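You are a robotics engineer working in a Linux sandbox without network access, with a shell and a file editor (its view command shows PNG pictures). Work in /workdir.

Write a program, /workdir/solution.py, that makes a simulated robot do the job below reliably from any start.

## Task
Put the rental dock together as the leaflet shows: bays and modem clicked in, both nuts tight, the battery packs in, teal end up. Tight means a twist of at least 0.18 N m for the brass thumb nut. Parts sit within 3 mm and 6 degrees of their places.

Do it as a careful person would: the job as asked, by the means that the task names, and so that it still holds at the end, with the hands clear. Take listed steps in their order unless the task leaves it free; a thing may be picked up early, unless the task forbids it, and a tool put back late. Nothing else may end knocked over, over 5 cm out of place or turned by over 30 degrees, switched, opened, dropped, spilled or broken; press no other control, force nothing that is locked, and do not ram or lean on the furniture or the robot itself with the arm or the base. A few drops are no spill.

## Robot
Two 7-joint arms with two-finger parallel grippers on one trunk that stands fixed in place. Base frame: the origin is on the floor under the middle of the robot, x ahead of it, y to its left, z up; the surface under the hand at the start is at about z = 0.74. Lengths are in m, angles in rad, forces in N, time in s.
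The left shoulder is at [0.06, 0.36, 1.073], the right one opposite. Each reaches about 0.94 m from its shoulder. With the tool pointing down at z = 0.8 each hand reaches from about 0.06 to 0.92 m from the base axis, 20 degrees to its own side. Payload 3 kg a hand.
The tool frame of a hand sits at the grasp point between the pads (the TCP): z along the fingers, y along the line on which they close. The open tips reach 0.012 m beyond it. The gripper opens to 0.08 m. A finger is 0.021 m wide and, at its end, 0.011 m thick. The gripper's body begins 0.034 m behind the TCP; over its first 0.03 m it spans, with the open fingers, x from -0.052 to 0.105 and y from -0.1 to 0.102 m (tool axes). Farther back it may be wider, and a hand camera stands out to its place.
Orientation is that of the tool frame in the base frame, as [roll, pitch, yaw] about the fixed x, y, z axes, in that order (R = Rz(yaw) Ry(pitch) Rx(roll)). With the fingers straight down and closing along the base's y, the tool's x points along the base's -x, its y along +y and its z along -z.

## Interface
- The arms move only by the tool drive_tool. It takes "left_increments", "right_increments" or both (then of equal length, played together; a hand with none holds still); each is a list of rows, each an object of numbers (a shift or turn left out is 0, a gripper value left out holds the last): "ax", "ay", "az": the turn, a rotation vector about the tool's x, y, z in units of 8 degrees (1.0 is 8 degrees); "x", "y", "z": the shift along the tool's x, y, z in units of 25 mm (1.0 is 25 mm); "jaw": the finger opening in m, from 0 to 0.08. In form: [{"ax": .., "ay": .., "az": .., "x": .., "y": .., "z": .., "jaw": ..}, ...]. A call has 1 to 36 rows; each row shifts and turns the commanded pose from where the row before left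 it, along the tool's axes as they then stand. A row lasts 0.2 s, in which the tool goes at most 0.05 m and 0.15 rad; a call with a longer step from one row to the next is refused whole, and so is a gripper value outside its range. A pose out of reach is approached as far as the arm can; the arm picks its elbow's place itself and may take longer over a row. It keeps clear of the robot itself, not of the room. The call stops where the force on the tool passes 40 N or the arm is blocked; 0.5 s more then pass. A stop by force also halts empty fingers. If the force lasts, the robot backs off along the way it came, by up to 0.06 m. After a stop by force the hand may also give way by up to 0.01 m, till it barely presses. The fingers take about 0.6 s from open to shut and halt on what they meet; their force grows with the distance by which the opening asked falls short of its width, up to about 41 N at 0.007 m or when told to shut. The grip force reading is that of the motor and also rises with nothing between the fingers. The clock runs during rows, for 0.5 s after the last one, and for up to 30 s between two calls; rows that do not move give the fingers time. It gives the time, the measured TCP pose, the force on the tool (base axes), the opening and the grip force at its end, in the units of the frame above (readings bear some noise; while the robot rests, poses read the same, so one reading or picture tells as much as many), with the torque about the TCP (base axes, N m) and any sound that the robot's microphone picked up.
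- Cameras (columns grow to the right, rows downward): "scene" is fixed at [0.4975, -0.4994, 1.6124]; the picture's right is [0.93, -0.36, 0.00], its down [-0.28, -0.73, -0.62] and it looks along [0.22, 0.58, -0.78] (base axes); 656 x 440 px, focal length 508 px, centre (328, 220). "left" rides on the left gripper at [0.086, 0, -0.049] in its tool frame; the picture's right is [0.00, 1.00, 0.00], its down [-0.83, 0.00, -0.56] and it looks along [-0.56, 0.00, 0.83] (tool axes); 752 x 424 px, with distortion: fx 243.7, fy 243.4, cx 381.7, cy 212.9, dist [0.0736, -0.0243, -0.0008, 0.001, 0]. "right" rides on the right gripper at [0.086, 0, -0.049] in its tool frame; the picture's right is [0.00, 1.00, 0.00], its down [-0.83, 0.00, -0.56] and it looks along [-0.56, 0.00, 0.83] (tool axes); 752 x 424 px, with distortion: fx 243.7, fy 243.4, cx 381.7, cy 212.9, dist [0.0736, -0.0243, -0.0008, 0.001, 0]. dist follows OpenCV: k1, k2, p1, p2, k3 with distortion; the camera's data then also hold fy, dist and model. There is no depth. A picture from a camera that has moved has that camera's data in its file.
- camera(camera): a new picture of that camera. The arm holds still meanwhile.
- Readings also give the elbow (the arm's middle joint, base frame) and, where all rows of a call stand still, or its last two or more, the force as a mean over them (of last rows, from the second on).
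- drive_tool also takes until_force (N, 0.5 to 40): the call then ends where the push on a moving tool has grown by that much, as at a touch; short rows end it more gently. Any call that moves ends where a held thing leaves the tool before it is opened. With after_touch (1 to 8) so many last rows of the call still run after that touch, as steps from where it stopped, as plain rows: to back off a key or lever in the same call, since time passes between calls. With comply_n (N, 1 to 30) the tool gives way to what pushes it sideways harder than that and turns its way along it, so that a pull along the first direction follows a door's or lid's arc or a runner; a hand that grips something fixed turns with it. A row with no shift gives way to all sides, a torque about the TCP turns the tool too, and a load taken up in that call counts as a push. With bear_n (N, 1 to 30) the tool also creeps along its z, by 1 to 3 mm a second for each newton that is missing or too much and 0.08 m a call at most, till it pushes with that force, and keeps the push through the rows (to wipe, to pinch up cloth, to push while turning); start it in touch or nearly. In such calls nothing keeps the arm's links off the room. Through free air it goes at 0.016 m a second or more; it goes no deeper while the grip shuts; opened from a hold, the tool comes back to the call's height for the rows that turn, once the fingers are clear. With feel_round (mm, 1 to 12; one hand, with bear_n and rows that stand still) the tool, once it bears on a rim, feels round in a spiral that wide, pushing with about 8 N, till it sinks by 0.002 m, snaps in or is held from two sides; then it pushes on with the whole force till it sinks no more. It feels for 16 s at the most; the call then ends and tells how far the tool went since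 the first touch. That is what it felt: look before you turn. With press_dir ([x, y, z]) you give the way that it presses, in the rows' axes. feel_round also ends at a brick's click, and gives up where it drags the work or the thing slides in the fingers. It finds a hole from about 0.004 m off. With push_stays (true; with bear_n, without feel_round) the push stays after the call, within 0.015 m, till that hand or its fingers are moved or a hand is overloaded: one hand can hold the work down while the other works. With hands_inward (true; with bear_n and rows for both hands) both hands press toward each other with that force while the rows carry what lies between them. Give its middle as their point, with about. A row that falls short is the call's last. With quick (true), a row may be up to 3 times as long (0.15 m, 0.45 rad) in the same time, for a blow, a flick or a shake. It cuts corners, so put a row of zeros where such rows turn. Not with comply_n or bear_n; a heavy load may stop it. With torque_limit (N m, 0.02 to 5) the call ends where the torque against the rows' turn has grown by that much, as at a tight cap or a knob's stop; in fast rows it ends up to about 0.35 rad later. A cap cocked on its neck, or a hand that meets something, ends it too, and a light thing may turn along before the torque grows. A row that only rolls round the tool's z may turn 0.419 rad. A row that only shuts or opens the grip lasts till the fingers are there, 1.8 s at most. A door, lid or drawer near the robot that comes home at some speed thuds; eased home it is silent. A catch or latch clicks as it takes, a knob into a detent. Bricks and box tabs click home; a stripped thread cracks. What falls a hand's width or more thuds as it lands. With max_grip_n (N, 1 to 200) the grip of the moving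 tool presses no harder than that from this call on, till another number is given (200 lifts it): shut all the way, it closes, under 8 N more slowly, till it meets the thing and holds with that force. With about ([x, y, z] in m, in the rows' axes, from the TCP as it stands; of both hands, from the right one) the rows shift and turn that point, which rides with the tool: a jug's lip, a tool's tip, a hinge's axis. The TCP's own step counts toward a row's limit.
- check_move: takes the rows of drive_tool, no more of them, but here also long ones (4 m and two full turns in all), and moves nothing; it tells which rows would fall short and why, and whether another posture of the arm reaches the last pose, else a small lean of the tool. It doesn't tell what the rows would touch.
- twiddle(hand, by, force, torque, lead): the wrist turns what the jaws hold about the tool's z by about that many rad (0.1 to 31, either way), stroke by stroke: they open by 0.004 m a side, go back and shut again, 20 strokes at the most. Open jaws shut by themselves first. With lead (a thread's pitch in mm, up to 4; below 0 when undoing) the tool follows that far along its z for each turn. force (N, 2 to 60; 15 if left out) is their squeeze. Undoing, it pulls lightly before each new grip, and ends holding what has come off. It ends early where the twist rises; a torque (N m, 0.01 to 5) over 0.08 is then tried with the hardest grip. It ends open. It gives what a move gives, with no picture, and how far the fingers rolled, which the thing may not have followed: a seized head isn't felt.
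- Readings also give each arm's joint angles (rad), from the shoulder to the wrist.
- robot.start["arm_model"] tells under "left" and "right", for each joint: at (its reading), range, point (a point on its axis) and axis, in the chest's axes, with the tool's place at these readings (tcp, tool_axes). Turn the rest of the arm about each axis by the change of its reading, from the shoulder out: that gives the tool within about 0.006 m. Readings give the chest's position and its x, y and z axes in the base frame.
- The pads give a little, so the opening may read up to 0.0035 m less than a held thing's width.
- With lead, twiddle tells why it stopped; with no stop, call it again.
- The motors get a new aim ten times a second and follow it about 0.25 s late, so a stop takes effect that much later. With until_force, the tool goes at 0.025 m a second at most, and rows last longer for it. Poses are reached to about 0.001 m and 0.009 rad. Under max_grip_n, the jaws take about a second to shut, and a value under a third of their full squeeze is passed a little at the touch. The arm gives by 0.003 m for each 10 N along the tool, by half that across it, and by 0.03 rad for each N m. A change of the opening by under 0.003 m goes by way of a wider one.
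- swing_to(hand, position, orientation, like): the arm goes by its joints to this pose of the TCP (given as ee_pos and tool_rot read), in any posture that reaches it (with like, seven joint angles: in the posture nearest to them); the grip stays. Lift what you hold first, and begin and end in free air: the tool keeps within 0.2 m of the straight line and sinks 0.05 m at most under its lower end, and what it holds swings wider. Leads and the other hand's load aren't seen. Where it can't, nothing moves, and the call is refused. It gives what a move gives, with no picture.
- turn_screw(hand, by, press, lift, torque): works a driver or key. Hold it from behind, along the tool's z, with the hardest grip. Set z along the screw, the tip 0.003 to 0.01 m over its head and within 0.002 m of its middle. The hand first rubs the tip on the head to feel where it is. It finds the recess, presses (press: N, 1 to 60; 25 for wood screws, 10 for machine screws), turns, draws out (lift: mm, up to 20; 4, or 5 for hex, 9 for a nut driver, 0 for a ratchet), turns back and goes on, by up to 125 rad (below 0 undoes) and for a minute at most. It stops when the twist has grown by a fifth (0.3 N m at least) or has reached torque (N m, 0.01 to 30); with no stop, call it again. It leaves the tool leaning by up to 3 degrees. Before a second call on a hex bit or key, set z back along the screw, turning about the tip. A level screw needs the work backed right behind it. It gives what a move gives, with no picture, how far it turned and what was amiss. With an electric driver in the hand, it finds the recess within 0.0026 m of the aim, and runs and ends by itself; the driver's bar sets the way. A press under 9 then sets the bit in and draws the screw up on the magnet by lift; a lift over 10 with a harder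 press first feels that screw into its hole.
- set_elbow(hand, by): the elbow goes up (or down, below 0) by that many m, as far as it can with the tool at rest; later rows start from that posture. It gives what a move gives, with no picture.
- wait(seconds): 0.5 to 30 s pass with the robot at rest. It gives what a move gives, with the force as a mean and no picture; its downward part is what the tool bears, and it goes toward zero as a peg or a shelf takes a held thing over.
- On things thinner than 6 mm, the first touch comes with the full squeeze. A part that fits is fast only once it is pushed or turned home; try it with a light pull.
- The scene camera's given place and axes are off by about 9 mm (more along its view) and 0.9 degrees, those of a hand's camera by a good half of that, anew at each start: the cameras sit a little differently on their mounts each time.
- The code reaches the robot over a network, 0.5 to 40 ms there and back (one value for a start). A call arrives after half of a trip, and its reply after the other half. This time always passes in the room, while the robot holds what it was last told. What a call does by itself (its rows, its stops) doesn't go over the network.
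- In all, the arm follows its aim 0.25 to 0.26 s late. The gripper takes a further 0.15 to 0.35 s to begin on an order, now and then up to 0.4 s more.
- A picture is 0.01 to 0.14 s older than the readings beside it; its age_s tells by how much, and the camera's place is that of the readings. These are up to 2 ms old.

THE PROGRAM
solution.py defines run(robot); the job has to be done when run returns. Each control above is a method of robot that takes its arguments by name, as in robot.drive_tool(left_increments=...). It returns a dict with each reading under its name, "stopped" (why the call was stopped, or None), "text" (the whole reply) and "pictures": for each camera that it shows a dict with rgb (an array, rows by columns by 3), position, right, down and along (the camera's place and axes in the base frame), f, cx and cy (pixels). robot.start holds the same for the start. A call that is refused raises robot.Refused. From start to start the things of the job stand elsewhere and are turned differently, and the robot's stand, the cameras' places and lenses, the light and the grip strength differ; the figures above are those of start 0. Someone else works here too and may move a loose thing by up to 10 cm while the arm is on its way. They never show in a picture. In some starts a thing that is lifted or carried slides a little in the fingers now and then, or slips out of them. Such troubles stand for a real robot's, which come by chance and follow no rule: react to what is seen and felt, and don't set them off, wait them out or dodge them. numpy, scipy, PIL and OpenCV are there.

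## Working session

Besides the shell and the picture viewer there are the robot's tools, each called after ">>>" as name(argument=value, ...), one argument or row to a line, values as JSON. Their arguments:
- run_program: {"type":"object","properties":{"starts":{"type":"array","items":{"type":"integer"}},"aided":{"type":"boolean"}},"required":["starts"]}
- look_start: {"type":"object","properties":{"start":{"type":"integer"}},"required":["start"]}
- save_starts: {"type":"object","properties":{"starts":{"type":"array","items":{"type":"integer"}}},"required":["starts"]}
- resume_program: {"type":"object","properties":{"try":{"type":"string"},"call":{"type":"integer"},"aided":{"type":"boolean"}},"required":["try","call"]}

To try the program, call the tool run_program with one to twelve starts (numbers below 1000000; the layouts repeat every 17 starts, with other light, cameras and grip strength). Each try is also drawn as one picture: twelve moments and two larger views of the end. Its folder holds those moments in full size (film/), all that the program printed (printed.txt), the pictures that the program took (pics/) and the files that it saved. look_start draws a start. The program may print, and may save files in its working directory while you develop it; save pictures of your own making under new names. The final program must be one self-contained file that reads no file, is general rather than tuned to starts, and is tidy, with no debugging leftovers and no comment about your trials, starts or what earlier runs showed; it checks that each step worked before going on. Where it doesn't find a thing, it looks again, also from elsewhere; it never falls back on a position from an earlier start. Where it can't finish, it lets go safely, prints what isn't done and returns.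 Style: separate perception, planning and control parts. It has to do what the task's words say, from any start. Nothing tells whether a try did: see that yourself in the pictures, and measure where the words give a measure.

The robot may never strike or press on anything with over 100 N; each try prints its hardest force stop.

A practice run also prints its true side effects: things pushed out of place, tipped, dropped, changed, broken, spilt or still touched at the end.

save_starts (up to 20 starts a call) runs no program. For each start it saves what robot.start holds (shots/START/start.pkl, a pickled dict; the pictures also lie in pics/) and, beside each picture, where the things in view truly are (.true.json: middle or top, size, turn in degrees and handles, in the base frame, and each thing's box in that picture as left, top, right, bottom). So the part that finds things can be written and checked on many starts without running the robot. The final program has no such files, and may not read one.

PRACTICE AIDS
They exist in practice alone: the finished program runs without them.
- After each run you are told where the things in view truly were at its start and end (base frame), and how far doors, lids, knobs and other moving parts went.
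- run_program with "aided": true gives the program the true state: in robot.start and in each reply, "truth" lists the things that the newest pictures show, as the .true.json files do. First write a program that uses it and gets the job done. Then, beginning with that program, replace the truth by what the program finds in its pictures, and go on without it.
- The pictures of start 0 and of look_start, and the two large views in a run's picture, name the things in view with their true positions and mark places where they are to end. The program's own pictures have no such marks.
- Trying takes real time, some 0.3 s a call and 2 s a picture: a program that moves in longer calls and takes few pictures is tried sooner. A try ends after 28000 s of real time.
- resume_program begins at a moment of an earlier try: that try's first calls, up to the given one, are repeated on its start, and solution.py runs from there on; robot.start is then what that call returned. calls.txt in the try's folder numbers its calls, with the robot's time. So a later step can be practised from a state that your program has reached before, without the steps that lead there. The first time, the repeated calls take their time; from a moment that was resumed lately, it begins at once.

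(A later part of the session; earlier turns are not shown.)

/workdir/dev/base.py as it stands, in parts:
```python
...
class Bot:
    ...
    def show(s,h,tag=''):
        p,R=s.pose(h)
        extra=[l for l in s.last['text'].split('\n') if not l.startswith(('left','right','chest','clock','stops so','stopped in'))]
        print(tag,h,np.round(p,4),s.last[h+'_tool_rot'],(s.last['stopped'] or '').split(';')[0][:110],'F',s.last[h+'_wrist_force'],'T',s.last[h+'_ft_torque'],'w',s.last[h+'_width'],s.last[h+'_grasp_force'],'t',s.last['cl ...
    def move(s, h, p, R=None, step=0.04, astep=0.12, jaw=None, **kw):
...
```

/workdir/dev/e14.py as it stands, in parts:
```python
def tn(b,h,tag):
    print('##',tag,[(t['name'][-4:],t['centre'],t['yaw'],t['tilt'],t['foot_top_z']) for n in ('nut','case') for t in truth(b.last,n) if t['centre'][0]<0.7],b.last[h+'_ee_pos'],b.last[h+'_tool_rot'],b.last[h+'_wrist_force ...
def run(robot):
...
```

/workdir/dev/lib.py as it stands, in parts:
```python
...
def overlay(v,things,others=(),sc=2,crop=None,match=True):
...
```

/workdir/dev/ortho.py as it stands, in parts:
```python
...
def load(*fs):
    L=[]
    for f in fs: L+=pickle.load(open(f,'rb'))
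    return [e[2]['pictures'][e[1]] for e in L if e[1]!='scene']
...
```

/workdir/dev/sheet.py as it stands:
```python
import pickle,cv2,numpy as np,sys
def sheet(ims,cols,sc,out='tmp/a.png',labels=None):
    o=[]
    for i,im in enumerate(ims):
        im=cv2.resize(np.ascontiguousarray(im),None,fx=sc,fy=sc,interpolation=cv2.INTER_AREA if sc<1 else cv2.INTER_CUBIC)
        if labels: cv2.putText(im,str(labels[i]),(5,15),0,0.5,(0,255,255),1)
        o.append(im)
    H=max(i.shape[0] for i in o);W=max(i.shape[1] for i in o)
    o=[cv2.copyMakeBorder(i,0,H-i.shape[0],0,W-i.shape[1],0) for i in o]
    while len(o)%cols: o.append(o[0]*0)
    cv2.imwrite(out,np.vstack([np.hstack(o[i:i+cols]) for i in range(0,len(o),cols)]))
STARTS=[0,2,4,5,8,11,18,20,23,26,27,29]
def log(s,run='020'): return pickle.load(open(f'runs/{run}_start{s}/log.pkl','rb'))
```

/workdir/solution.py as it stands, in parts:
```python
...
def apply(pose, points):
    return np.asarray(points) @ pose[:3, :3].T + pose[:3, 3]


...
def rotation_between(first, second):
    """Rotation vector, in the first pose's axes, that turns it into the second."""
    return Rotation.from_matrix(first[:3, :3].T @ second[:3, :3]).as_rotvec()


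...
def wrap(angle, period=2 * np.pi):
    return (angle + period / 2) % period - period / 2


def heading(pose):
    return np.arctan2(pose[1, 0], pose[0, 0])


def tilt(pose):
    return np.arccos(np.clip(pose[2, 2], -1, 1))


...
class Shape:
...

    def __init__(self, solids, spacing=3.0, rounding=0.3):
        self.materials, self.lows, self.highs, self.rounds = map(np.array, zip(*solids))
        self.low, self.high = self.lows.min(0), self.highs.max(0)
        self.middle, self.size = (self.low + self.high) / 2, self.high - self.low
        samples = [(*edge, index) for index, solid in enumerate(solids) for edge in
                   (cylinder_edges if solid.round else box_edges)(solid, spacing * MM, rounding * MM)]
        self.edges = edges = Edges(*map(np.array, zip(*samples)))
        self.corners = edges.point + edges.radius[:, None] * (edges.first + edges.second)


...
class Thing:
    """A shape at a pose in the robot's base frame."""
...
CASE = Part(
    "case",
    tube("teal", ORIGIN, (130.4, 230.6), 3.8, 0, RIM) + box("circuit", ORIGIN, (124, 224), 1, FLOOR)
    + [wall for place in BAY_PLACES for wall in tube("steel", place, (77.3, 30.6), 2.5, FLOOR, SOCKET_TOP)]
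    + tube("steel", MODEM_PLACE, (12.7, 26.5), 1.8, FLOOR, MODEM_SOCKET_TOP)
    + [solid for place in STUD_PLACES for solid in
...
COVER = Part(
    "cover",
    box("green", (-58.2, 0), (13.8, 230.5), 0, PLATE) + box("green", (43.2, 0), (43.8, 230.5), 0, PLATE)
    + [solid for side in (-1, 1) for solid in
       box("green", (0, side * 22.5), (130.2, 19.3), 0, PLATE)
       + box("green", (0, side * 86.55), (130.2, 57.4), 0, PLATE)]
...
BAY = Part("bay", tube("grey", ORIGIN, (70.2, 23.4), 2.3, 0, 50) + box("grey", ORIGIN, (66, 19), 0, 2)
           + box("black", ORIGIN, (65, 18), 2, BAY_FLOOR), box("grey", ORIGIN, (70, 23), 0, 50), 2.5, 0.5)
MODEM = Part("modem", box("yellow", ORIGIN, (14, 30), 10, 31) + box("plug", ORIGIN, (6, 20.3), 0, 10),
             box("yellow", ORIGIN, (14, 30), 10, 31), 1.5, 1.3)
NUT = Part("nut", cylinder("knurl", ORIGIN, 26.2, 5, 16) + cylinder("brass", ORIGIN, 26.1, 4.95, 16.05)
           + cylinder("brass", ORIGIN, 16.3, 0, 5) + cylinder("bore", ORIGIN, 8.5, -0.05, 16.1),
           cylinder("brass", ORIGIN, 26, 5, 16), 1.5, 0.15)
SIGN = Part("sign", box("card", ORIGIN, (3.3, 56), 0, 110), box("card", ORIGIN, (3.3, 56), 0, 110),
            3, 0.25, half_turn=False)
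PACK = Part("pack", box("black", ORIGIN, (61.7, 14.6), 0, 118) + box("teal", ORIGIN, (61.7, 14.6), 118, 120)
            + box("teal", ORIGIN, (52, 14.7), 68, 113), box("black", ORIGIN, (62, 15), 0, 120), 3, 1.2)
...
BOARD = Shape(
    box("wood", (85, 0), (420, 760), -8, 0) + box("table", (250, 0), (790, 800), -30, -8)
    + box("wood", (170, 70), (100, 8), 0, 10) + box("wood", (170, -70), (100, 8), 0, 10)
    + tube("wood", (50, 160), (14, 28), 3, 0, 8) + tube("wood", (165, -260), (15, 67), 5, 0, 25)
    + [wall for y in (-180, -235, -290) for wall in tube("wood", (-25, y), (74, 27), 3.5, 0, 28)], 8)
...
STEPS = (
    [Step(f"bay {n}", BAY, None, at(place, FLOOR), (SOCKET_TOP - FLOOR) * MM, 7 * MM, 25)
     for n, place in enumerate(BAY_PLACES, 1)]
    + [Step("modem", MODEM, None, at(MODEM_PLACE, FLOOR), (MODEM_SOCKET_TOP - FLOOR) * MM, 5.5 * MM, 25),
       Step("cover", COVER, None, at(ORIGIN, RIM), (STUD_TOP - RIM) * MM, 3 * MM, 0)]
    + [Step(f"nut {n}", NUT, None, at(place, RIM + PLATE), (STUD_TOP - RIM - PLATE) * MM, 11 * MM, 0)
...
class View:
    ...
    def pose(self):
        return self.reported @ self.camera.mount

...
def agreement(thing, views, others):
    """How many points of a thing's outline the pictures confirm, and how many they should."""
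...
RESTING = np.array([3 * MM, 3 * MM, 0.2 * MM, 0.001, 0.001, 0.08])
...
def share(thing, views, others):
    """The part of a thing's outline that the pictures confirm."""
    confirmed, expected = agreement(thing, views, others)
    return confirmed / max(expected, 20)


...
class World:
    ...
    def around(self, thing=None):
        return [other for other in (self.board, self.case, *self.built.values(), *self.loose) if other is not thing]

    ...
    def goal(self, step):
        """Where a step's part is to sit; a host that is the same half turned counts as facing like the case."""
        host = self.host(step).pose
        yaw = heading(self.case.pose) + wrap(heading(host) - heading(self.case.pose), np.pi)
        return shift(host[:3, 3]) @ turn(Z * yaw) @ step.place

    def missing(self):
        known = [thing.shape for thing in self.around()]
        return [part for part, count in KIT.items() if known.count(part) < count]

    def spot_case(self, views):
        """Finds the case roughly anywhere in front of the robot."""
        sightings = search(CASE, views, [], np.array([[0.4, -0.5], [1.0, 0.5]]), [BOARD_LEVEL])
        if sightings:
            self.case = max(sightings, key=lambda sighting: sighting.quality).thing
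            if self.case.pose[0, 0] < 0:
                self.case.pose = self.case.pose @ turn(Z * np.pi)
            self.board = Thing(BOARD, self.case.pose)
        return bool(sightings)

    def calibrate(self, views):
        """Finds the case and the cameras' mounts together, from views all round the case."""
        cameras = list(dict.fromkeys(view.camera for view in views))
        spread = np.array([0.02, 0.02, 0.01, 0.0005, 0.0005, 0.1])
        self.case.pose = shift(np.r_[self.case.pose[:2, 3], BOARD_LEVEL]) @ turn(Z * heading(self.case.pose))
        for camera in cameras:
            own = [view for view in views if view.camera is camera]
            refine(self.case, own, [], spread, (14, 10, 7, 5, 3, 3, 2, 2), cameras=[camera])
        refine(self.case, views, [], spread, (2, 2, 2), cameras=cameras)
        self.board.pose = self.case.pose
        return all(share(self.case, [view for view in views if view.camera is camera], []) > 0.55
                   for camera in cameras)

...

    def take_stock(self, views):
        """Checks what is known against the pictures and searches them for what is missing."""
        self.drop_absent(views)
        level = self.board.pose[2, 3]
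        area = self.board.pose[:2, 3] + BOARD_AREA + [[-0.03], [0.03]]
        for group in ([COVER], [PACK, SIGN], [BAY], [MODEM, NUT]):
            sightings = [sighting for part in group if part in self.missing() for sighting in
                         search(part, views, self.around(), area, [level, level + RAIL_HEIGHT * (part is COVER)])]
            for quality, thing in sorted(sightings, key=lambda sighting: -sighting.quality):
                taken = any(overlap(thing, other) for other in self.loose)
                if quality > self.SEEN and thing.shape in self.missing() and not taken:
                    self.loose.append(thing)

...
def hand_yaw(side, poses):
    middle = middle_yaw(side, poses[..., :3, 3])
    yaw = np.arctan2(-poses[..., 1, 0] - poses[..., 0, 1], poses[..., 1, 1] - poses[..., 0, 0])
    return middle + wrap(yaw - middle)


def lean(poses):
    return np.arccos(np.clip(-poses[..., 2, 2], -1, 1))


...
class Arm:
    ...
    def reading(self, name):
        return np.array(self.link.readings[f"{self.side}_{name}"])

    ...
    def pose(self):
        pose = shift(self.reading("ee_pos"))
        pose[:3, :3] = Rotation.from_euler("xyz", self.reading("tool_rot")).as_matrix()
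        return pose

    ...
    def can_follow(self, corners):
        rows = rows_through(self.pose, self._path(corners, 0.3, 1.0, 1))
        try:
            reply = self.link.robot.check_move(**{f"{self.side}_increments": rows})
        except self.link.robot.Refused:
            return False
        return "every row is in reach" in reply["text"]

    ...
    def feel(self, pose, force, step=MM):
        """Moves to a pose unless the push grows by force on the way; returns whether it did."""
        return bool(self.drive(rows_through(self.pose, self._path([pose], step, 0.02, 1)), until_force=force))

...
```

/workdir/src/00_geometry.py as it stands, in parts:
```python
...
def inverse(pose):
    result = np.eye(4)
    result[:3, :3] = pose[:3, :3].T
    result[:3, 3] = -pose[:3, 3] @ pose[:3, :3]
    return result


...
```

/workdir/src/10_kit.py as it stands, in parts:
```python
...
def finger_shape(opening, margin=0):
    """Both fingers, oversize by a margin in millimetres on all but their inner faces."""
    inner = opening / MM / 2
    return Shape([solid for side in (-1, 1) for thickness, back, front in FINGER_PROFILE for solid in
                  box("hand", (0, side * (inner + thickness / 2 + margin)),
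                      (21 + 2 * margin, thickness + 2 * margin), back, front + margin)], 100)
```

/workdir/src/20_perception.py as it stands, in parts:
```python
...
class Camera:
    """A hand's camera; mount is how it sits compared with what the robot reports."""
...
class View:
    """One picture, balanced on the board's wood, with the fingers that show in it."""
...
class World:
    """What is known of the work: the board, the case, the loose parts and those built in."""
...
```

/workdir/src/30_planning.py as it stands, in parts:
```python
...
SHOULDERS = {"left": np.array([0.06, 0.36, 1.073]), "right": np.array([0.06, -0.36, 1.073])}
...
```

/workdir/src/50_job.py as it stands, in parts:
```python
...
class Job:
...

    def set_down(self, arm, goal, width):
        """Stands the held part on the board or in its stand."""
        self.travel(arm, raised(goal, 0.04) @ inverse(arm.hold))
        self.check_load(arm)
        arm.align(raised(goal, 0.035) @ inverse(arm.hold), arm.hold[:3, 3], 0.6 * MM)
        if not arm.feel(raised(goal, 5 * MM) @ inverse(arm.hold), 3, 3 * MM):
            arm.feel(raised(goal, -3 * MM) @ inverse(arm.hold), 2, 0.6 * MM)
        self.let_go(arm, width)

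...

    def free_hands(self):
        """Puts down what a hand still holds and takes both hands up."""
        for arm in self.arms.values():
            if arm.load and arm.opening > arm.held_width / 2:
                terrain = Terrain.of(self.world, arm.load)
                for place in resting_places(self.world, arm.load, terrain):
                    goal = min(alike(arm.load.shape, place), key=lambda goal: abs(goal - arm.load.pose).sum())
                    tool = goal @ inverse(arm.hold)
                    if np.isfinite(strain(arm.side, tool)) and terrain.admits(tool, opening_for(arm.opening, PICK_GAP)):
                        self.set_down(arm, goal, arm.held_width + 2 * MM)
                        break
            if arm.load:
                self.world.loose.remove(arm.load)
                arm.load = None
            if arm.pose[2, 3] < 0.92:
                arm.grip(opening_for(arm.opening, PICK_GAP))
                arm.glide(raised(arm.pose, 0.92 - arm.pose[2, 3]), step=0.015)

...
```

```bash
cd /workdir && cat > dev/hook.py <<'E'

# ---------------- dev hook ----------------
import pickle as _pk, time as _tm, traceback as _tb, base64 as _b64
_S=dict(calls=0,pics=0,truth=[],job=None,log=[],views={},follows=[],states=[],t0=_tm.time())
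_SH={'case':CASE,'cover':COVER,'bay':BAY,'modem':MODEM,'nut':NUT,'sign':SIGN,'pack':PACK,'board':BOARD}
_NM={v:k for k,v in _SH.items()}
def _log(*a):
    j=_S['job']; _S['log'].append('%4d %5.0f '%(_S['calls'],j.link.readings['clock'] if j else 0)+' '.join(str(x) for x in a))
def _f(v,n=1): return '('+' '.join('%.*f'%(n,x) for x in v)+')'
def _err(t):
    nm={'modem':'plug'}.get(_NM[t.shape],_NM[t.shape]); c=[x for x in _S['truth'] if x['name'].endswith(nm)]
    if not c: return ''
    x=min(c,key=lambda x:np.linalg.norm(np.array(x['centre'])-t.middle))
    dy=0 if t.shape.round else np.degrees(wrap(heading(t.pose)-np.radians(x['yaw']+90),np.pi if t.shape.half_turn else 2*np.pi))
    return 'err%s y%.0f tilt%.1f/%s'%(_f((t.middle-x['centre'])*1e3),dy,np.degrees(tilt(t.pose)),x['tilt'])
class _Robot:
    def __init__(s,r): s.r=r; s.start=r.start; s.Refused=r.Refused
    def __getattr__(s,n):
        def f(**k):
            try: rep=getattr(s.r,n)(**k)
            except s.r.Refused as e: _log('REFUSED',n,e); raise
            _S['calls']+=1
            if n=='camera': _S['pics']+=1; _S['truth']=rep.get('truth',[])
            elif n=='check_move':
                if 'every row is in' not in rep['text']: _log('check',rep['text'][:200])
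            else:
                h='left' if 'left_increments' in k else 'right'; heard=[l for l in rep['text'].split('\n') if 'heard' in l]
                if rep['stopped'] or heard or 'until_force' in k: _log('  ',n[:5],h[0],{a:b for a,b in k.items() if 'incr' not in a},_f(rep[h+'_ee_pos'],4),'F',_f(rep[h+'_wrist_force']),'T%.2f'%rep[h+'_ft_torque'][2],'w',rep[h+'_width'],(rep['stopped'] or '')[:130].replace('stopped in ','').split(';')[0],*heard)
            return rep
        return f
def _wrap(cls,name,before=None,after=None):
    g=getattr(cls,name)
    def f(self,*a,**k):
        c=before(self,*a,**k) if before else None
        try: r=g(self,*a,**k)
        except Trouble as e:
            if not getattr(e,'seen',0): _log('TROUBLE in',name,e); e.seen=1
            raise
        if after: after(self,r,c,*a,**k)
        return r
    setattr(cls,name,f)
def _snap(w): return dict(board=w.board.pose,case=w.case.pose,loose=[(_NM[t.shape],t.pose) for t in w.loose],built={k:(_NM[t.shape],t.pose) for k,t in w.built.items()})
def _view(s,v,c,pic):
    v.id=len(_S['views']); v.tool=s.pose
    _S['views'][v.id]=dict(side=s.side,pic=_S['pics'],data={k:x for k,x in pic.items() if k!='rgb'},tool=s.pose,opening=s.opening,gain=s.camera.gain,truth=_S['truth'])
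_wrap(Arm,'view',after=_view)
def _fb(w,t,views,spread=RESTING,frame=None): return dict(world=_snap(w),index=w.around().index(t),views=[v.id for v in views],spread=spread,frame=frame,before=t.pose,calls=_S['calls'])
def _fa(w,r,c,t,views,spread=RESTING,frame=None):
    c.update(ok=r,after=t.pose); _S['follows'].append(c); g=[t,*w.built.values()] if t is w.case else [t]
    a=agreement(g,views,[o for o in w.around() if o not in g]); m=t.shape.middle
    _log('   follow#%d'%(len(_S['follows'])-1),_NM[t.shape],'held' if frame is not None else '','ok' if r else 'LOST','%.2f/%d'%(a[0]/max(a[1],1),a[1]),'d',_f((apply(t.pose,m)-apply(c['before'],m))*1e3),_f(np.degrees(rotation_between(c['before'],t.pose))),_err(t))
_wrap(World,'follow',_fb,_fa)
def _sa(w,r,c,views):
    _S['follows'].append(dict(stock=True,world=c[1],views=[v.id for v in views]))
    _log('stock#%d'%(len(_S['follows'])-1),len(views),'views %.0fs'%(_tm.time()-c[0]),'missing',[p.name for p in w.missing()])
    tr=_S['truth']; _S['truth']=[x for v in views for x in _S['views'][v.id]['truth']]
    for t in [w.case]+w.loose:
        if t not in c[2]: _log('      ',_NM[t.shape],_f(t.middle,3),'%.2f'%share([t],views,w.around(t)),_err(t))
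    _S['truth']=tr
_wrap(World,'take_stock',lambda w,v:(_tm.time(),_snap(w),list(w.loose)),_sa)
_wrap(World,'spot_case',lambda *a:_tm.time(),lambda w,r,c,v:_log('spot',r,r and _err(w.case),'%.0fs'%(_tm.time()-c)))
_wrap(World,'calibrate',None,lambda w,r,c,v,v2:_log('calib',r,_err(w.case),[round(share([w.case],[x for x in v if x.camera is a.camera],[]),2) for a in _S['job'].arms.values()]))
def _adv(j,step,*a):
    _S['states'].append(dict(calls=_S['calls'],step=step.name,world=_snap(j.world),mounts={h:(a.camera.mount,a.camera.gain) for h,a in j.arms.items()},done=[s.name for s in j.done])); _log('==',step.name,'state',len(_S['states'])-1,'real %.0f'%(_tm.time()-_S['t0']))
_wrap(Job,'advance',_adv)
def _ch(j,r,c,step):
    t,d=r; _log('plan',t.side,'direct' if d else 'RELAY to '+_f(t.goal[:3,3],3),'from',_f(t.thing.middle,3),'w%.0f o%.0f lean %.1f/%.1f yaw %.1f/%.1f'%(t.grasp.width*1e3,t.grasp.opening*1e3,lean(t.thing.pose@t.grasp.closing),lean(t.goal@t.grasp.holding),hand_yaw(t.side,t.thing.pose@t.grasp.closing),hand_yaw(t.side,t.goal@t.grasp.holding)),'cost %.2f %.0fs'%(t.grasp.cost,_tm.time()-c))
_wrap(Job,'choose',lambda *a:_tm.time(),_ch)
_wrap(Job,'inspect',None,lambda j,r,c,*a:_log('   inspect',_f(np.array(r)*1e3)))
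_wrap(Arm,'take',None,lambda a,r,c,*x:_log('   took',a.opening,a.reading('grasp_force')))
_wrap(Arm,'screw',lambda a,s,h:_log('   screw',a.side,len(s),'lean %.1f h %.1f'%(lean(s[0]),h*1e3)),lambda a,r,c,*x:_log('   twist',r))
_wrap(Job,'hunt',lambda j,place=None:_log('hunt',place))
for _n in ('pick','insert','set_down','tighten','free_hands','survey','leave'): _wrap(Job,_n)
_wrap(Job,'__init__',None,lambda j,r,c,robot:_S.update(job=j))
def _restore(w,s):
    w.board=Thing(BOARD,s['board']); w.case=Thing(CASE,s['case']); w.loose=[Thing(_SH[n],p) for n,p in s['loose']]; w.built={k:Thing(_SH[n],p) for k,(n,p) in s['built'].items()}
_run=run
_RESUME=None; _STOP=None
def run(robot):
    global STEPS
    if _RESUME:
        st=_pk.loads(_b64.b64decode(_RESUME)); STEPS=[s for s in STEPS if s.name not in st['done']]; _S['calls']=st['calls']
        def survey(j):
            _restore(j.world,st['world'])
            for h,a in j.arms.items(): a.camera.mount,a.camera.gain=st['mounts'][h]
        Job.survey=survey
    if _STOP: STEPS=STEPS[:[s.name for s in STEPS].index(_STOP)+1]
    try: _run(_Robot(robot))
    except Exception: _log(_tb.format_exc()); raise
    finally:
        _log('end real %.0f'%(_tm.time()-_S['t0']))
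        open('dev.txt','w').write('\n'.join(_S['log'])+'\n')
        _pk.dump(dict(views=_S['views'],follows=_S['follows'],states=_S['states'],mounts={h:a.camera.mount for h,a in _S['job'].arms.items()}),open('dev.pkl','wb'))
E
cat > mk.py <<'E'
import sys,glob,pickle,base64
# mk.py final | dev [stop=NAME] [resume=RUNDIR:STATE] [extra=FILE]
s=''.join(open(f).read() for f in sorted(glob.glob('/workdir/src/*.py')))
o=dict(a.split('=') for a in sys.argv[2:])
if sys.argv[1]=='dev':
    s+=open('/workdir/dev/hook.py').read()
    if 'stop' in o: s+='_STOP=%r\n'%o['stop']
    if 'resume' in o:
        d,k=o['resume'].split(':'); st=pickle.load(open(f'/workdir/runs/{d}/dev.pkl','rb'))['states'][int(k)]
        s+='_RESUME=%r\n'%base64.b64encode(pickle.dumps(st)); print('resume at call',st['calls'],st['step'])
    if 'extra' in o: s+=open(o['extra']).read()
open('/workdir/solution.py','w').write(s); exec(compile(s,'solution.py','exec'),{})
E
python mk.py dev; python -m pyflakes solution.py 2>&1 | head
```

```text
python3.13: No module named pyflakes
```

>>> run_program(
  starts=[9],
  aided=true,
)

```text
start 9: the program ran to its end; ended at 997 s after 846 calls; force stops 0; side effects: none; picture: runs/022_start9/film.png
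truly, at the start (base frame, m): dock cover middle [0.82, -0.04, 0.771], turned -90.0 degrees; rent sign middle [0.815, -0.3, 0.803], turned -90.0 degrees; slim battery pack middle [0.625, -0.22, 0.808], turned -90.0 degrees; slim battery pack middle [0.625, -0.275, 0.808], turned -90.0 degrees; slim battery pack middle [0.625, -0.33, 0.808], turned -90.0 degrees; charging bay middle [0.527, 0.191, 0.773], turned 5.0 degrees; charging bay middle [0.542, -0.052, 0.773], turned 150.0 degrees; charging bay middle [0.859, 0.206, 0.773], turned 88.0 degrees; modem plug middle [0.576, 0.303, 0.763], turned 96.0 degrees; brass thumb nut middle [0.692, 0.266, 0.756], turned -166.0 degrees; brass thumb nut middle [0.755, 0.15, 0.756], turned 8.0 degrees; rental dock case middle [0.65, -0.04, 0.783], turned -90.0 degrees; rental dock board middle [0.735, -0.04, 0.758], turned -90.0 degrees
truly, at the end (base frame, m): dock cover middle [0.82, -0.04, 0.771], turned -90.0 degrees; rent sign middle [0.815, -0.3, 0.803], turned -90.0 degrees; slim battery pack middle [0.625, -0.22, 0.808], turned -90.0 degrees; slim battery pack middle [0.625, -0.275, 0.808], turned -90.0 degrees; slim battery pack middle [0.625, -0.33, 0.808], turned -90.0 degrees; charging bay middle [0.614, 0.215, 0.773], turned -5.0 degrees; charging bay middle [0.636, -0.004, 0.785], turned 90.0 degrees; charging bay middle [0.859, 0.206, 0.773], turned 88.0 degrees; modem plug middle [0.576, 0.303, 0.763], turned 96.0 degrees; brass thumb nut middle [0.692, 0.266, 0.756], turned -166.0 degrees; brass thumb nut middle [0.755, 0.15, 0.756], turned 8.0 degrees
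bay 2: the bay 2 does not go in
bay 2: the bay is not seen where it should be in the hand
bay 2: the bay 2 does not go in
bay 2: the bay slipped out of the fingers
bay 2: the bay 2 does not go in
bay 2: the bay 2 does not go in
Stopped: the bay slipped out of the fingers
Not done: bay 2, bay 3, modem, cover, nut 1, nut 2, sign, pack 1, pack 2, pack 3
```

```bash
cd /workdir && head -62 runs/022_start9/dev.txt | cut -c1-210; grep -A3 -B3 TROUBLE runs/022_start9/dev.txt | cut -c1-230 | head -40
```

```text
   7     7 spot True err(-2.4 -6.4 -5.0) y-0 tilt1.0/0 3s
  88    93 calib True err(0.2 0.6 -0.0) y0 tilt0.1/0 [np.float64(0.76), np.float64(0.75)]
  88    93 stock#0 15 views 86s missing []
  88    93        case (0.650 -0.039 0.783) 0.74 err(0.2 0.6 -0.0) y0 tilt0.1/0
  88    93        cover (0.820 -0.039 0.771) 0.82 err(0.2 0.7 -0.3) y0 tilt0.0/0
  88    93        bay (0.859 0.207 0.773) 0.85 err(0.2 0.6 -0.1) y0 tilt0.0/0
  88    93        bay (0.542 -0.051 0.773) 0.86 err(-0.0 0.5 0.1) y0 tilt0.0/0
  88    93        bay (0.526 0.192 0.773) 0.83 err(-0.5 0.7 0.1) y1 tilt0.0/0
  88    93        nut (0.755 0.151 0.756) 0.79 err(0.1 0.7 0.1) y0 tilt0.0/0
  88    93        nut (0.692 0.267 0.756) 0.80 err(0.0 0.9 0.3) y0 tilt0.0/0
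  88    93        modem (0.575 0.304 0.764) 0.77 err(-0.7 0.6 0.5) y1 tilt0.0/0
  88    93 == bay 1 state 0 real 150
  89    93 plan right direct from (0.542 -0.051 0.773) w23 o31 lean 0.0/0.0 yaw 1.0/0.0 cost 0.00 10s
  93   129    follow#1 bay  ok 0.89/220 d (0.3 -0.2 0.0) (0.0 -0.0 -0.0) err(0.3 0.3 0.1) y0 tilt0.0/0
  97   133    follow#2 bay  ok 0.73/449 d (0.2 -0.1 -0.0) (0.0 -0.0 -0.2) err(0.4 0.2 0.1) y-0 tilt0.0/0
  99   135    drive r {'until_force': 4} (0.5426 -0.0526 0.7985) F (0.6 -0.6 1.1) T0.01 w 0.0318 
 101   139    took 0.0223 22.4
 104   141    follow#3 bay held ok 0.52/186 d (0.4 0.6 -0.8) (-0.2 -0.5 -0.7) err(-0.1 0.6 0.2) y0 tilt0.7/0
 107   146    follow#4 bay held ok 0.44/158 d (0.3 0.1 -0.2) (0.0 0.1 0.1) err(0.4 0.6 -0.7) y0 tilt0.3/1
 107   146    follow#5 case  ok 0.63/686 d (0.4 -0.3 -0.4) (0.0 -0.0 0.0) err(0.6 0.4 -0.4) y0 tilt0.1/0
 113   152    follow#6 bay held ok 0.44/157 d (-0.3 -0.0 0.3) (0.1 0.0 0.1) err(0.7 0.4 0.2) y0 tilt0.3/1
 113   152    follow#7 case  ok 0.55/567 d (0.1 0.1 0.0) (-0.0 -0.0 -0.0) err(0.7 0.4 -0.4) y0 tilt0.0/0
 118   156    drive r {'until_force': 4} (0.6352 0.0055 0.8181) F (1.4 -0.1 0.0) T-0.02 w 0.0223 row 10 (right hand): the force on the tool changed by as much as was asked
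 121   161    follow#8 bay held ok 0.47/156 d (0.2 -0.1 -0.2) (0.1 0.0 0.1) err(0.7 0.6 -0.4) y0 tilt0.3/1
 121   161    follow#9 case  ok 0.58/564 d (-0.0 0.1 -0.1) (-0.0 -0.0 -0.0) err(0.7 0.5 -0.4) y0 tilt0.0/0
 126   165    drive r {'until_force': 4} (0.6346 0.0058 0.8172) F (0.1 0.3 -3.8) T-0.02 w 0.0223 row 10 (right hand): the force on the tool changed by as much as was asked
 127   167    drive r {'until_force': 25} (0.6346 0.0060 0.8108) F (-3.6 -4.1 10.5) T-0.01 w 0.0223  heard: snap
 132   176    follow#10 case  ok 0.63/873 d (-0.3 0.2 0.1) (0.0 -0.0 -0.0) err(0.4 0.7 -0.4) y0 tilt0.1/0
 132   176    follow#11 bay  ok 0.68/184 d (-2.1 0.1 2.2) (-1.1 1.2 0.2) err(-1.9 0.2 2.1) y0 tilt1.6/1
 132   176    inspect (2.2 2.5)
 132   176 == bay 2 state 1 real 209
 133   176 plan right direct from (0.526 0.192 0.773) w23 o31 lean 0.0/0.0 yaw 1.7/0.0 cost 0.00 1s
 137   184    follow#12 bay  ok 0.77/220 d (0.9 -0.4 0.0) (-0.0 -0.0 0.4) err(0.4 0.3 0.1) y1 tilt0.0/0
 142   188    follow#13 bay  ok 0.61/449 d (0.1 -0.1 0.0) (-0.0 -0.0 -0.1) err(0.5 0.2 0.1) y1 tilt0.1/0
 145   191    drive r {'until_force': 4} (0.5274 0.1912 0.7973) F (-1.1 0.6 -0.9) T0.00 w 0.0318 
 147   195    took 0.0223 22.5
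 150   198    follow#14 bay held ok 0.50/174 d (-0.0 0.0 1.0) (-0.3 -0.6 -0.2) err(0.0 -0.3 0.2) y-0 tilt0.8/1
 153   204    follow#15 bay held ok 0.44/160 d (0.1 -0.0 -0.8) (-0.1 0.1 0.3) err(0.6 0.6 -0.3) y-0 tilt0.3/1
 153   204    follow#16 case  ok 0.53/741 d (-0.1 -0.8 -0.4) (0.1 -0.0 0.2) err(0.4 -0.1 -0.8) y0 tilt0.2/0
 158   209    follow#17 bay held ok 0.42/154 d (-0.1 -0.1 0.4) (-0.1 0.1 -0.1) err(0.6 -0.3 -0.0) y0 tilt0.2/1
 158   209    follow#18 case  ok 0.46/647 d (0.1 -0.1 0.2) (0.0 -0.0 0.0) err(0.5 -0.2 -0.5) y0 tilt0.2/0
 159   209    drive r {'until_force': 4} (0.6353 -0.0397 0.8176) F (1.0 2.1 0.0) T0.00 w 0.0223 row 9 (right hand): the force on the tool changed by as much as was asked
 163   216    follow#19 bay held ok 0.44/153 d (0.1 -0.1 -0.1) (-0.1 -0.1 0.0) err(-0.2 -0.0 -0.1) y-0 tilt0.2/1
 163   216    follow#20 case  ok 0.49/651 d (-0.1 -0.1 0.1) (0.0 -0.0 0.0) err(0.3 -0.3 -0.4) y0 tilt0.3/0
 168   220    drive r {'until_force': 4} (0.6357 -0.0405 0.8172) F (-0.5 0.1 -0.2) T0.03 w 0.0223 row 9 (right hand): the force on the tool changed by as much as was asked
 175   228    follow#21 bay held ok 0.45/157 d (0.1 0.3 -0.5) (0.1 -0.0 0.0) err(0.0 -0.2 -0.2) y0 tilt0.4/1
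 175   228    follow#22 case  ok 0.46/668 d (0.1 -0.4 -0.3) (0.1 -0.0 0.0) err(0.5 -0.7 -0.7) y0 tilt0.4/0
 180   232    drive r {'until_force': 4} (0.6360 -0.0403 0.8191) F (-1.5 0.2 -0.4) T-0.03 w 0.0223 row 6 (right hand): the force on the tool changed by as much as was asked
 187   238    follow#23 bay held ok 0.48/158 d (-0.2 0.0 -0.1) (-0.1 -0.0 0.1) err(0.3 0.5 -0.5) y0 tilt0.2/1
 187   238    follow#24 case  ok 0.46/663 d (-0.1 -0.2 0.2) (0.0 -0.0 0.1) err(0.4 -0.9 -0.5) y0 tilt0.4/0
 192   243    drive r {'until_force': 4} (0.6356 -0.0404 0.8193) F (1.7 1.0 -0.2) T0.00 w 0.0223 row 8 (right hand): the force on the tool changed by as much as was asked
 197   249    follow#25 bay held ok 0.47/158 d (0.0 -0.1 0.1) (-0.0 0.0 0.2) err(0.6 0.4 -0.6) y0 tilt0.4/1
 197   249    follow#26 case  ok 0.47/650 d (0.1 -0.2 -0.0) (0.0 -0.0 -0.0) err(0.5 -1.1 -0.5) y0 tilt0.5/0
 202   253    drive r {'until_force': 4} (0.6355 -0.0402 0.8193) F (-0.4 -0.9 -0.2) T0.03 w 0.0223 row 6 (right hand): the force on the tool changed by as much as was asked
 209   260    follow#27 bay held ok 0.47/156 d (0.2 -0.0 -0.2) (-0.2 -0.0 -0.1) err(-0.1 0.6 -0.5) y0 tilt0.3/1
 209   260    follow#28 case  ok 0.46/664 d (0.0 -0.1 -0.0) (0.0 -0.0 -0.0) err(0.5 -1.2 -0.6) y0 tilt0.5/0
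 214   264    drive r {'until_force': 4} (0.6354 -0.0413 0.8177) F (-0.7 1.8 -1.1) T0.00 w 0.0224 row 9 (right hand): the force on the tool changed by as much as was asked
 218   269    follow#29 bay held ok 0.44/158 d (-0.2 0.1 -0.2) (0.1 -0.1 0.1) err(0.1 0.2 -0.6) y0 tilt0.2/1
 218   269    follow#30 case  ok 0.46/667 d (0.1 -0.5 0.0) (0.0 -0.0 0.0) err(0.5 -0.7 -0.5) y0 tilt0.5/0
 223   273    drive r {'until_force': 4} (0.6383 -0.0425 0.8218) F (-0.5 0.5 -0.7) T-0.03 w 0.0224 row 5 (right hand): the force on the tool changed by as much as was asked
 228   278    follow#31 bay held ok 0.51/158 d (-0.1 -0.1 0.3) (-0.1 0.1 0.1) err(-0.2 -0.3 -0.5) y0 tilt0.4/1
 228   278    follow#32 case  ok 0.48/642 d (-0.1 -0.1 0.1) (0.0 -0.0 0.0) err(0.5 -0.7 -0.4) y0 tilt0.5/0
 250   298    follow#35 bay held ok 0.51/161 d (0.0 0.0 0.2) (-0.0 -0.0 -0.1) err(0.4 0.3 0.3) y1 tilt0.3/1
 250   298    follow#36 case  ok 0.49/657 d (0.3 0.1 0.0) (0.0 -0.0 -0.0) err(0.7 -0.5 -0.5) y0 tilt0.6/0
 255   302    drive r {'until_force': 4} (0.6355 -0.0424 0.8198) F (-0.3 2.4 0.7) T0.00 w 0.0224 row 7 (right hand): the force on the tool changed by as much as was asked
 256   305 TROUBLE in insert the bay 2 does not go in
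 259   311    follow#37 bay held ok 0.60/185 d (0.1 1.8 -1.0) (-0.4 -1.1 0.0) err(0.5 1.9 -1.2) y1 tilt1.4/1
 262   313    drive r {'until_force': 3} (0.6094 0.1789 0.8043) F (0.3 -0.5 0.0) T0.01 w 0.0224 
 263   316    drive r {'until_force': 2} (0.6109 0.1800 0.7990) F (0.3 -1.2 0.1) T-0.02 w 0.0224 row 11 (right hand): the force on the tool changed by as much as was asked
--
 315   384    took 0.0223 22.1
 318   386    follow#42 bay held ok 0.63/186 d (0.1 -0.1 -1.8) (-1.1 0.8 0.1) err(-0.3 0.3 0.5) y0 tilt0.8/0
 322   393    follow#43 bay held LOST 0.23/173 d (0.0 0.0 0.0) (0.0 0.0 0.0) err(0.2 -0.2 6.7) y0 tilt0.1/1
 322   393 TROUBLE in insert the bay is not seen where it should be in the hand
 325   400    follow#44 bay held ok 0.60/192 d (-0.1 0.4 -5.4) (0.2 0.0 0.3) err(-0.3 0.3 0.7) y0 tilt0.4/1
 330   403    drive l {'until_force': 3} (0.6101 0.1804 0.8097) F (0.0 0.2 -0.4) T0.00 w 0.0223 
 331   406    drive l {'until_force': 2} (0.6104 0.1800 0.8062) F (0.0 -0.2 0.1) T0.01 w 0.0223 row 8 (left hand): the force on the tool changed by as much as was asked
--
 469   562    follow#70 bay held ok 0.45/164 d (-0.1 -0.1 -0.1) (0.0 -0.1 -0.0) err(-3.0 -0.7 -2.1) y0 tilt0.0/3
 469   562    follow#71 case  ok 0.48/783 d (-0.0 -0.2 -0.0) (-0.0 0.0 -0.0) err(0.8 0.1 0.0) y0 tilt0.2/0
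 472   565    drive r {'until_force': 4} (0.6403 -0.0422 0.8210) F (-0.6 1.1 -0.1) T-0.05 w 0.0222 row 8 (right hand): the force on the tool changed by as much as was asked
 473   569 TROUBLE in insert the bay 2 does not go in
 477   575    follow#72 bay held ok 0.53/177 d (2.4 0.2 1.5) (-0.2 0.9 0.3) err(-1.3 0.4 -1.5) y0 tilt0.8/2
 480   577    drive r {'until_force': 3} (0.6114 0.1416 0.8050) F (0.1 0.1 0.0) T0.00 w 0.0222 
 481   580    drive r {'until_force': 2} (0.6114 0.1414 0.7993) F (-0.6 -0.5 -0.5) T0.00 w 0.0222 row 12 (right hand): the force on the tool changed by as much as was asked
--
 529   647    follow#77 bay  ok 0.66/444 d (-0.0 0.1 0.2) (0.0 -0.0 0.1) err(-0.4 1.2 0.5) y0 tilt0.6/0
 531   648    drive l {'until_force': 4} (0.6107 0.1426 0.7983) F (-0.1 -0.5 1.0) T0.02 w 0.0317 
 533   653    took 0.0224 23.1
 534   654 TROUBLE in pick the bay slipped out of the fingers
 536   658 hunt [0.61092638 0.1426405  0.81370292]
 549   676    follow#78 case  ok 0.64/1984 d (0.2 -0.2 -0.5) (-0.1 -0.0 -0.2) err(0.6 0.2 -0.6) y0 tilt0.2/0
 549   676 stock#79 3 views 4s missing []
--
 665   800    follow#103 bay held ok 0.54/167 d (-0.2 -0.1 0.1) (-0.2 0.8 0.0) err(0.6 0.8 0.9) y1 tilt0.8/0
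 665   800    follow#104 case  ok 0.49/783 d (0.2 0.0 0.1) (-0.0 0.0 -0.1) err(0.2 0.4 0.4) y0 tilt0.3/0
 670   804    drive l {'until_force': 4} (0.6327 -0.0435 0.8189) F (-0.2 0.8 -1.0) T0.03 w 0.0225 row 9 (left hand): the force on the tool changed by as much as was asked
 671   807 TROUBLE in insert the bay 2 does not go in
 674   813    follow#105 bay held ok 0.56/180 d (0.7 0.1 -0.4) (-0.3 -0.2 -0.3) err(-0.5 1.0 0.4) y0 tilt0.4/1
 676   814    drive l {'until_force': 3} (0.6104 0.1804 0.8039) F (0.7 -0.1 -0.8) T-0.02 w 0.0225 
 677   816    drive l {'until_force': 2} (0.6117 0.1798 0.7990) F (0.2 -0.2 0.0) T-0.02 w 0.0225 row 12 (left hand): the force on the tool changed by as much as was asked
--
```

```bash
cd /workdir && grep -h "PRESS" runs/00[7-9]_start0/printed.txt runs/01[0-4]_start0/printed.txt | sed 's/stopped in row [0-9]* (left hand): the force on the tool changed by as much as was asked/STOP/; s/\[-\?3\.1[^]]*\]//' | cut -c1-175 | head -40; sed -n '/TROUBLE in pick/,+3p' runs/022_start9/dev.txt | head -3;  grep -n "leaves\|left the\|no longer" runs/022_start9/dev.txt | head -3; tail -12 runs/022_start9/dev.txt | cut -c1-200
```

```text
PRESS  left [0.671  0.3197 0.7601]  STOP F [0.0, 0.9, 1.0] T [0.02, 0.05, 0.0] w 0.0003 31.5 t 27.5 []
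PRESS off 0.0498 left [0.635  0.0146 0.8096]  STOP F [-0.8, 0.9, 0.7] T [0.04, 0.09, 0.04] w 0.0222 41.3 t 52.6 ['heard: snap']
PRESS off 0.0495 left [0.635  0.0598 0.8095]  STOP F [-0.1, -1.0, 0.7] T [0.0, -0.11, 0.06] w 0.0225 41.0 t 73.8 ['heard: snap']
PRESS off 0.0485 left [0.6351 0.1051 0.8082]  STOP F [1.0, 0.2, 1.5] T [0.07, 0.15, -0.07] w 0.0227 41.5 t 95.8 ['heard: snap']
PRESS off 0.0581 left [0.6942 0.1296 0.8061]  STOP F [-0.7, 0.1, 0.3] T [-0.01, 0.03, 0.04] w 0.0 31.0 t 117.5 []
PRESS  left [0.6945 0.13   0.806 ]  STOP F [-0.5, 0.5, 3.8] T [0.0, 0.03, 0.0] w 0.0 30.3 t 120.5 []
PRESS  left [0.6697 0.3507 0.7762]  STOP F [0.1, 1.0, 1.1] T [0.02, 0.05, 0.0] w 0.0129 40.7 t 122.6 []
PRESS off 0.0321 left [0.6945 0.1307 0.798 ]  STOP F [0.0, 0.2, -0.4] T [0.0, -0.02, -0.01] w 0.0288 41.0 t 144.7 []
PRESS  left [0.6966 0.1303 0.792 ]  STOP F [-0.9, 0.2, 2.4] T [-0.04, 0.07, 0.0] w 0.0288 40.9 t 149.5 ['heard: snap']
PRESS off 0.0211 left [0.7023 0.0593 0.8396]  STOP F [-0.2, -0.6, -1.9] T [-0.02, -0.03, -0.05] w 0.0713 41.2 t 175.6 []
PRESS off 0.0211 left [0.7024 0.0601 0.8308]  STOP F [-4.4, 0.7, 0.8] T [-0.03, 0.09, 0.05] w 0.0713 41.2 t 179.1 []
PRESS  left [0.6371 0.0605 0.8112]  STOP F [1.0, 1.2, 0.4] T [0.02, -0.05, -0.01] w 0.0222 40.6 t 159.8 []
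PRESS off 0.0216 left [0.7031 0.059  0.8397]  STOP F [0.2, 2.4, -0.6] T [-0.08, 0.08, -0.09] w 0.071 41.2 t 183.8 []
PRESS off 0.0216 left [0.7027 0.0594 0.8311]  STOP F [-0.2, 0.7, 0.0] T [0.06, 0.0, -0.01] w 0.071 40.7 t 186.7 []
 534   654 TROUBLE in pick the bay slipped out of the fingers
 536   658 hunt [0.61092638 0.1426405  0.81370292]
 549   676    follow#78 case  ok 0.64/1984 d (0.2 -0.2 -0.5) (-0.1 -0.0 -0.2) err(0.6 0.2 -0.6) y0 tilt0.2/0
241: 843   984    drive l {} (0.6108 0.1834 0.8333) F (0.0 -0.8 -0.1) T0.01 w 0.0 row 22 (left hand): the held thing left the tool
 813   957    follow#128 case  ok 0.47/669 d (0.1 0.0 -0.0) (-0.0 -0.0 -0.0) err(1.5 -1.2 -0.5) y0 tilt0.3/0
 818   961    drive l {'until_force': 4} (0.6409 -0.0440 0.8223) F (-1.0 4.0 0.6) T0.14 w 0.0224 row 3 (left hand): the force on the tool changed by as much as was asked
 825   968    follow#129 bay held ok 0.38/148 d (-0.0 -0.0 0.3) (0.0 -0.7 0.2) err(-11.9 -0.3 6.5) y3 tilt0.7/12
 825   968    follow#130 case  ok 0.48/674 d (0.2 -0.5 -0.1) (-0.0 -0.0 -0.0) err(0.7 -1.7 -0.7) y0 tilt0.3/0
 830   972    drive l {'until_force': 4} (0.6432 -0.0424 0.8224) F (-0.4 -2.9 -0.6) T0.09 w 0.0224 row 4 (left hand): the force on the tool changed by as much as was asked
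 836   978    follow#131 bay held ok 0.35/153 d (-0.8 0.1 0.4) (0.1 0.1 0.0) err(-12.9 0.4 6.6) y2 tilt0.6/12
 836   978    follow#132 case  ok 0.48/665 d (-0.1 -2.8 -0.0) (-0.0 -0.0 -0.2) err(0.6 -1.5 -0.7) y0 tilt0.3/0
 841   982    drive l {'until_force': 4} (0.6434 -0.0497 0.8223) F (0.4 2.1 0.2) T0.15 w 0.0224 row 3 (left hand): the force on the tool changed by as much as was asked
 842   984 TROUBLE in insert the bay 2 does not go in
 843   984    drive l {} (0.6108 0.1834 0.8333) F (0.0 -0.8 -0.1) T0.01 w 0.0 row 22 (left hand): the held thing left the tool
 843   990 TROUBLE in set_down the bay slipped out of the fingers
 846   997 end real 973
```

```bash
cd /workdir && cat >> dev/lib.py <<'E'
SH={'case':CASE,'cover':COVER,'bay':BAY,'modem':MODEM,'nut':NUT,'sign':SIGN,'pack':PACK,'board':BOARD}
class Run:
    def __init__(s,name):
        s.dir=f'/workdir/runs/{name}'; s.d=pickle.load(open(s.dir+'/dev.pkl','rb'))
        s.files=[f for f in sorted(glob.glob(s.dir+'/pics/*.png'),key=lambda f:int(os.path.basename(f).split('_')[0])) if not os.path.basename(f).startswith('000')]
        s.cams={h:Camera() for h in SHOULDERS}
        for h in s.cams: s.cams[h].mount=s.d['mounts'][h]
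    def view(s,i):
        e=s.d['views'][i]; f=s.files[e['pic']-1] if e['pic'] else f"{s.dir}/pics/000_{e['side']}.png"
        assert e['side'] in f,(f,e['side'])
        s.cams[e['side']].gain=e['gain']
        v=View(dict(e['data'],rgb=cv2.imread(f)[...,::-1]),s.cams[e['side']],[Thing(finger_shape(e['opening'],1.5),e['tool'])]); v.truth=e['truth']; v.tool=e['tool']; v.file=f; v.side=e['side']
        return v
    def world(s,x):
        w=World(); w.board=Thing(BOARD,x['board']); w.case=Thing(CASE,x['case']); w.loose=[Thing(SH[n],p) for n,p in x['loose']]; w.built={k:Thing(SH[n],p) for k,(n,p) in x['built'].items()}; return w
    def follow(s,k):
        c=s.d['follows'][k]; w=s.world(c['world']); return w,(w.around()[c['index']] if 'index' in c else None),[s.view(i) for i in c['views']],c
E
cat > dev/show.py <<'E'
# show.py RUN k k k ... : overlays of follow results
exec(open('dev/lib.py').read())
ims=[];lab=[]; sc=float(os.environ.get('SC',1.5)); W,H=map(int,os.environ.get('WH','520,440').split(','))
for a in sys.argv[1:]:
    if '_' in a: R=Run(a); continue
    w,t,V,c=R.follow(int(a))
    g=[t,*w.built.values()] if t is w.case else [t]
    ch=c['after']@inverse(t.pose)
    for x in g: x.pose=ch@x.pose
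    ims.append(overlay(V[-1],g,[o for o in w.around() if o not in g],sc,(W,H))); lab.append(a)
sheet(ims,max(1,1600//W),1,labels=lab)
E
OMP_NUM_THREADS=1 python dev/show.py 022_start9 2 3 6 7 11 18
```

```text
(no output)
```

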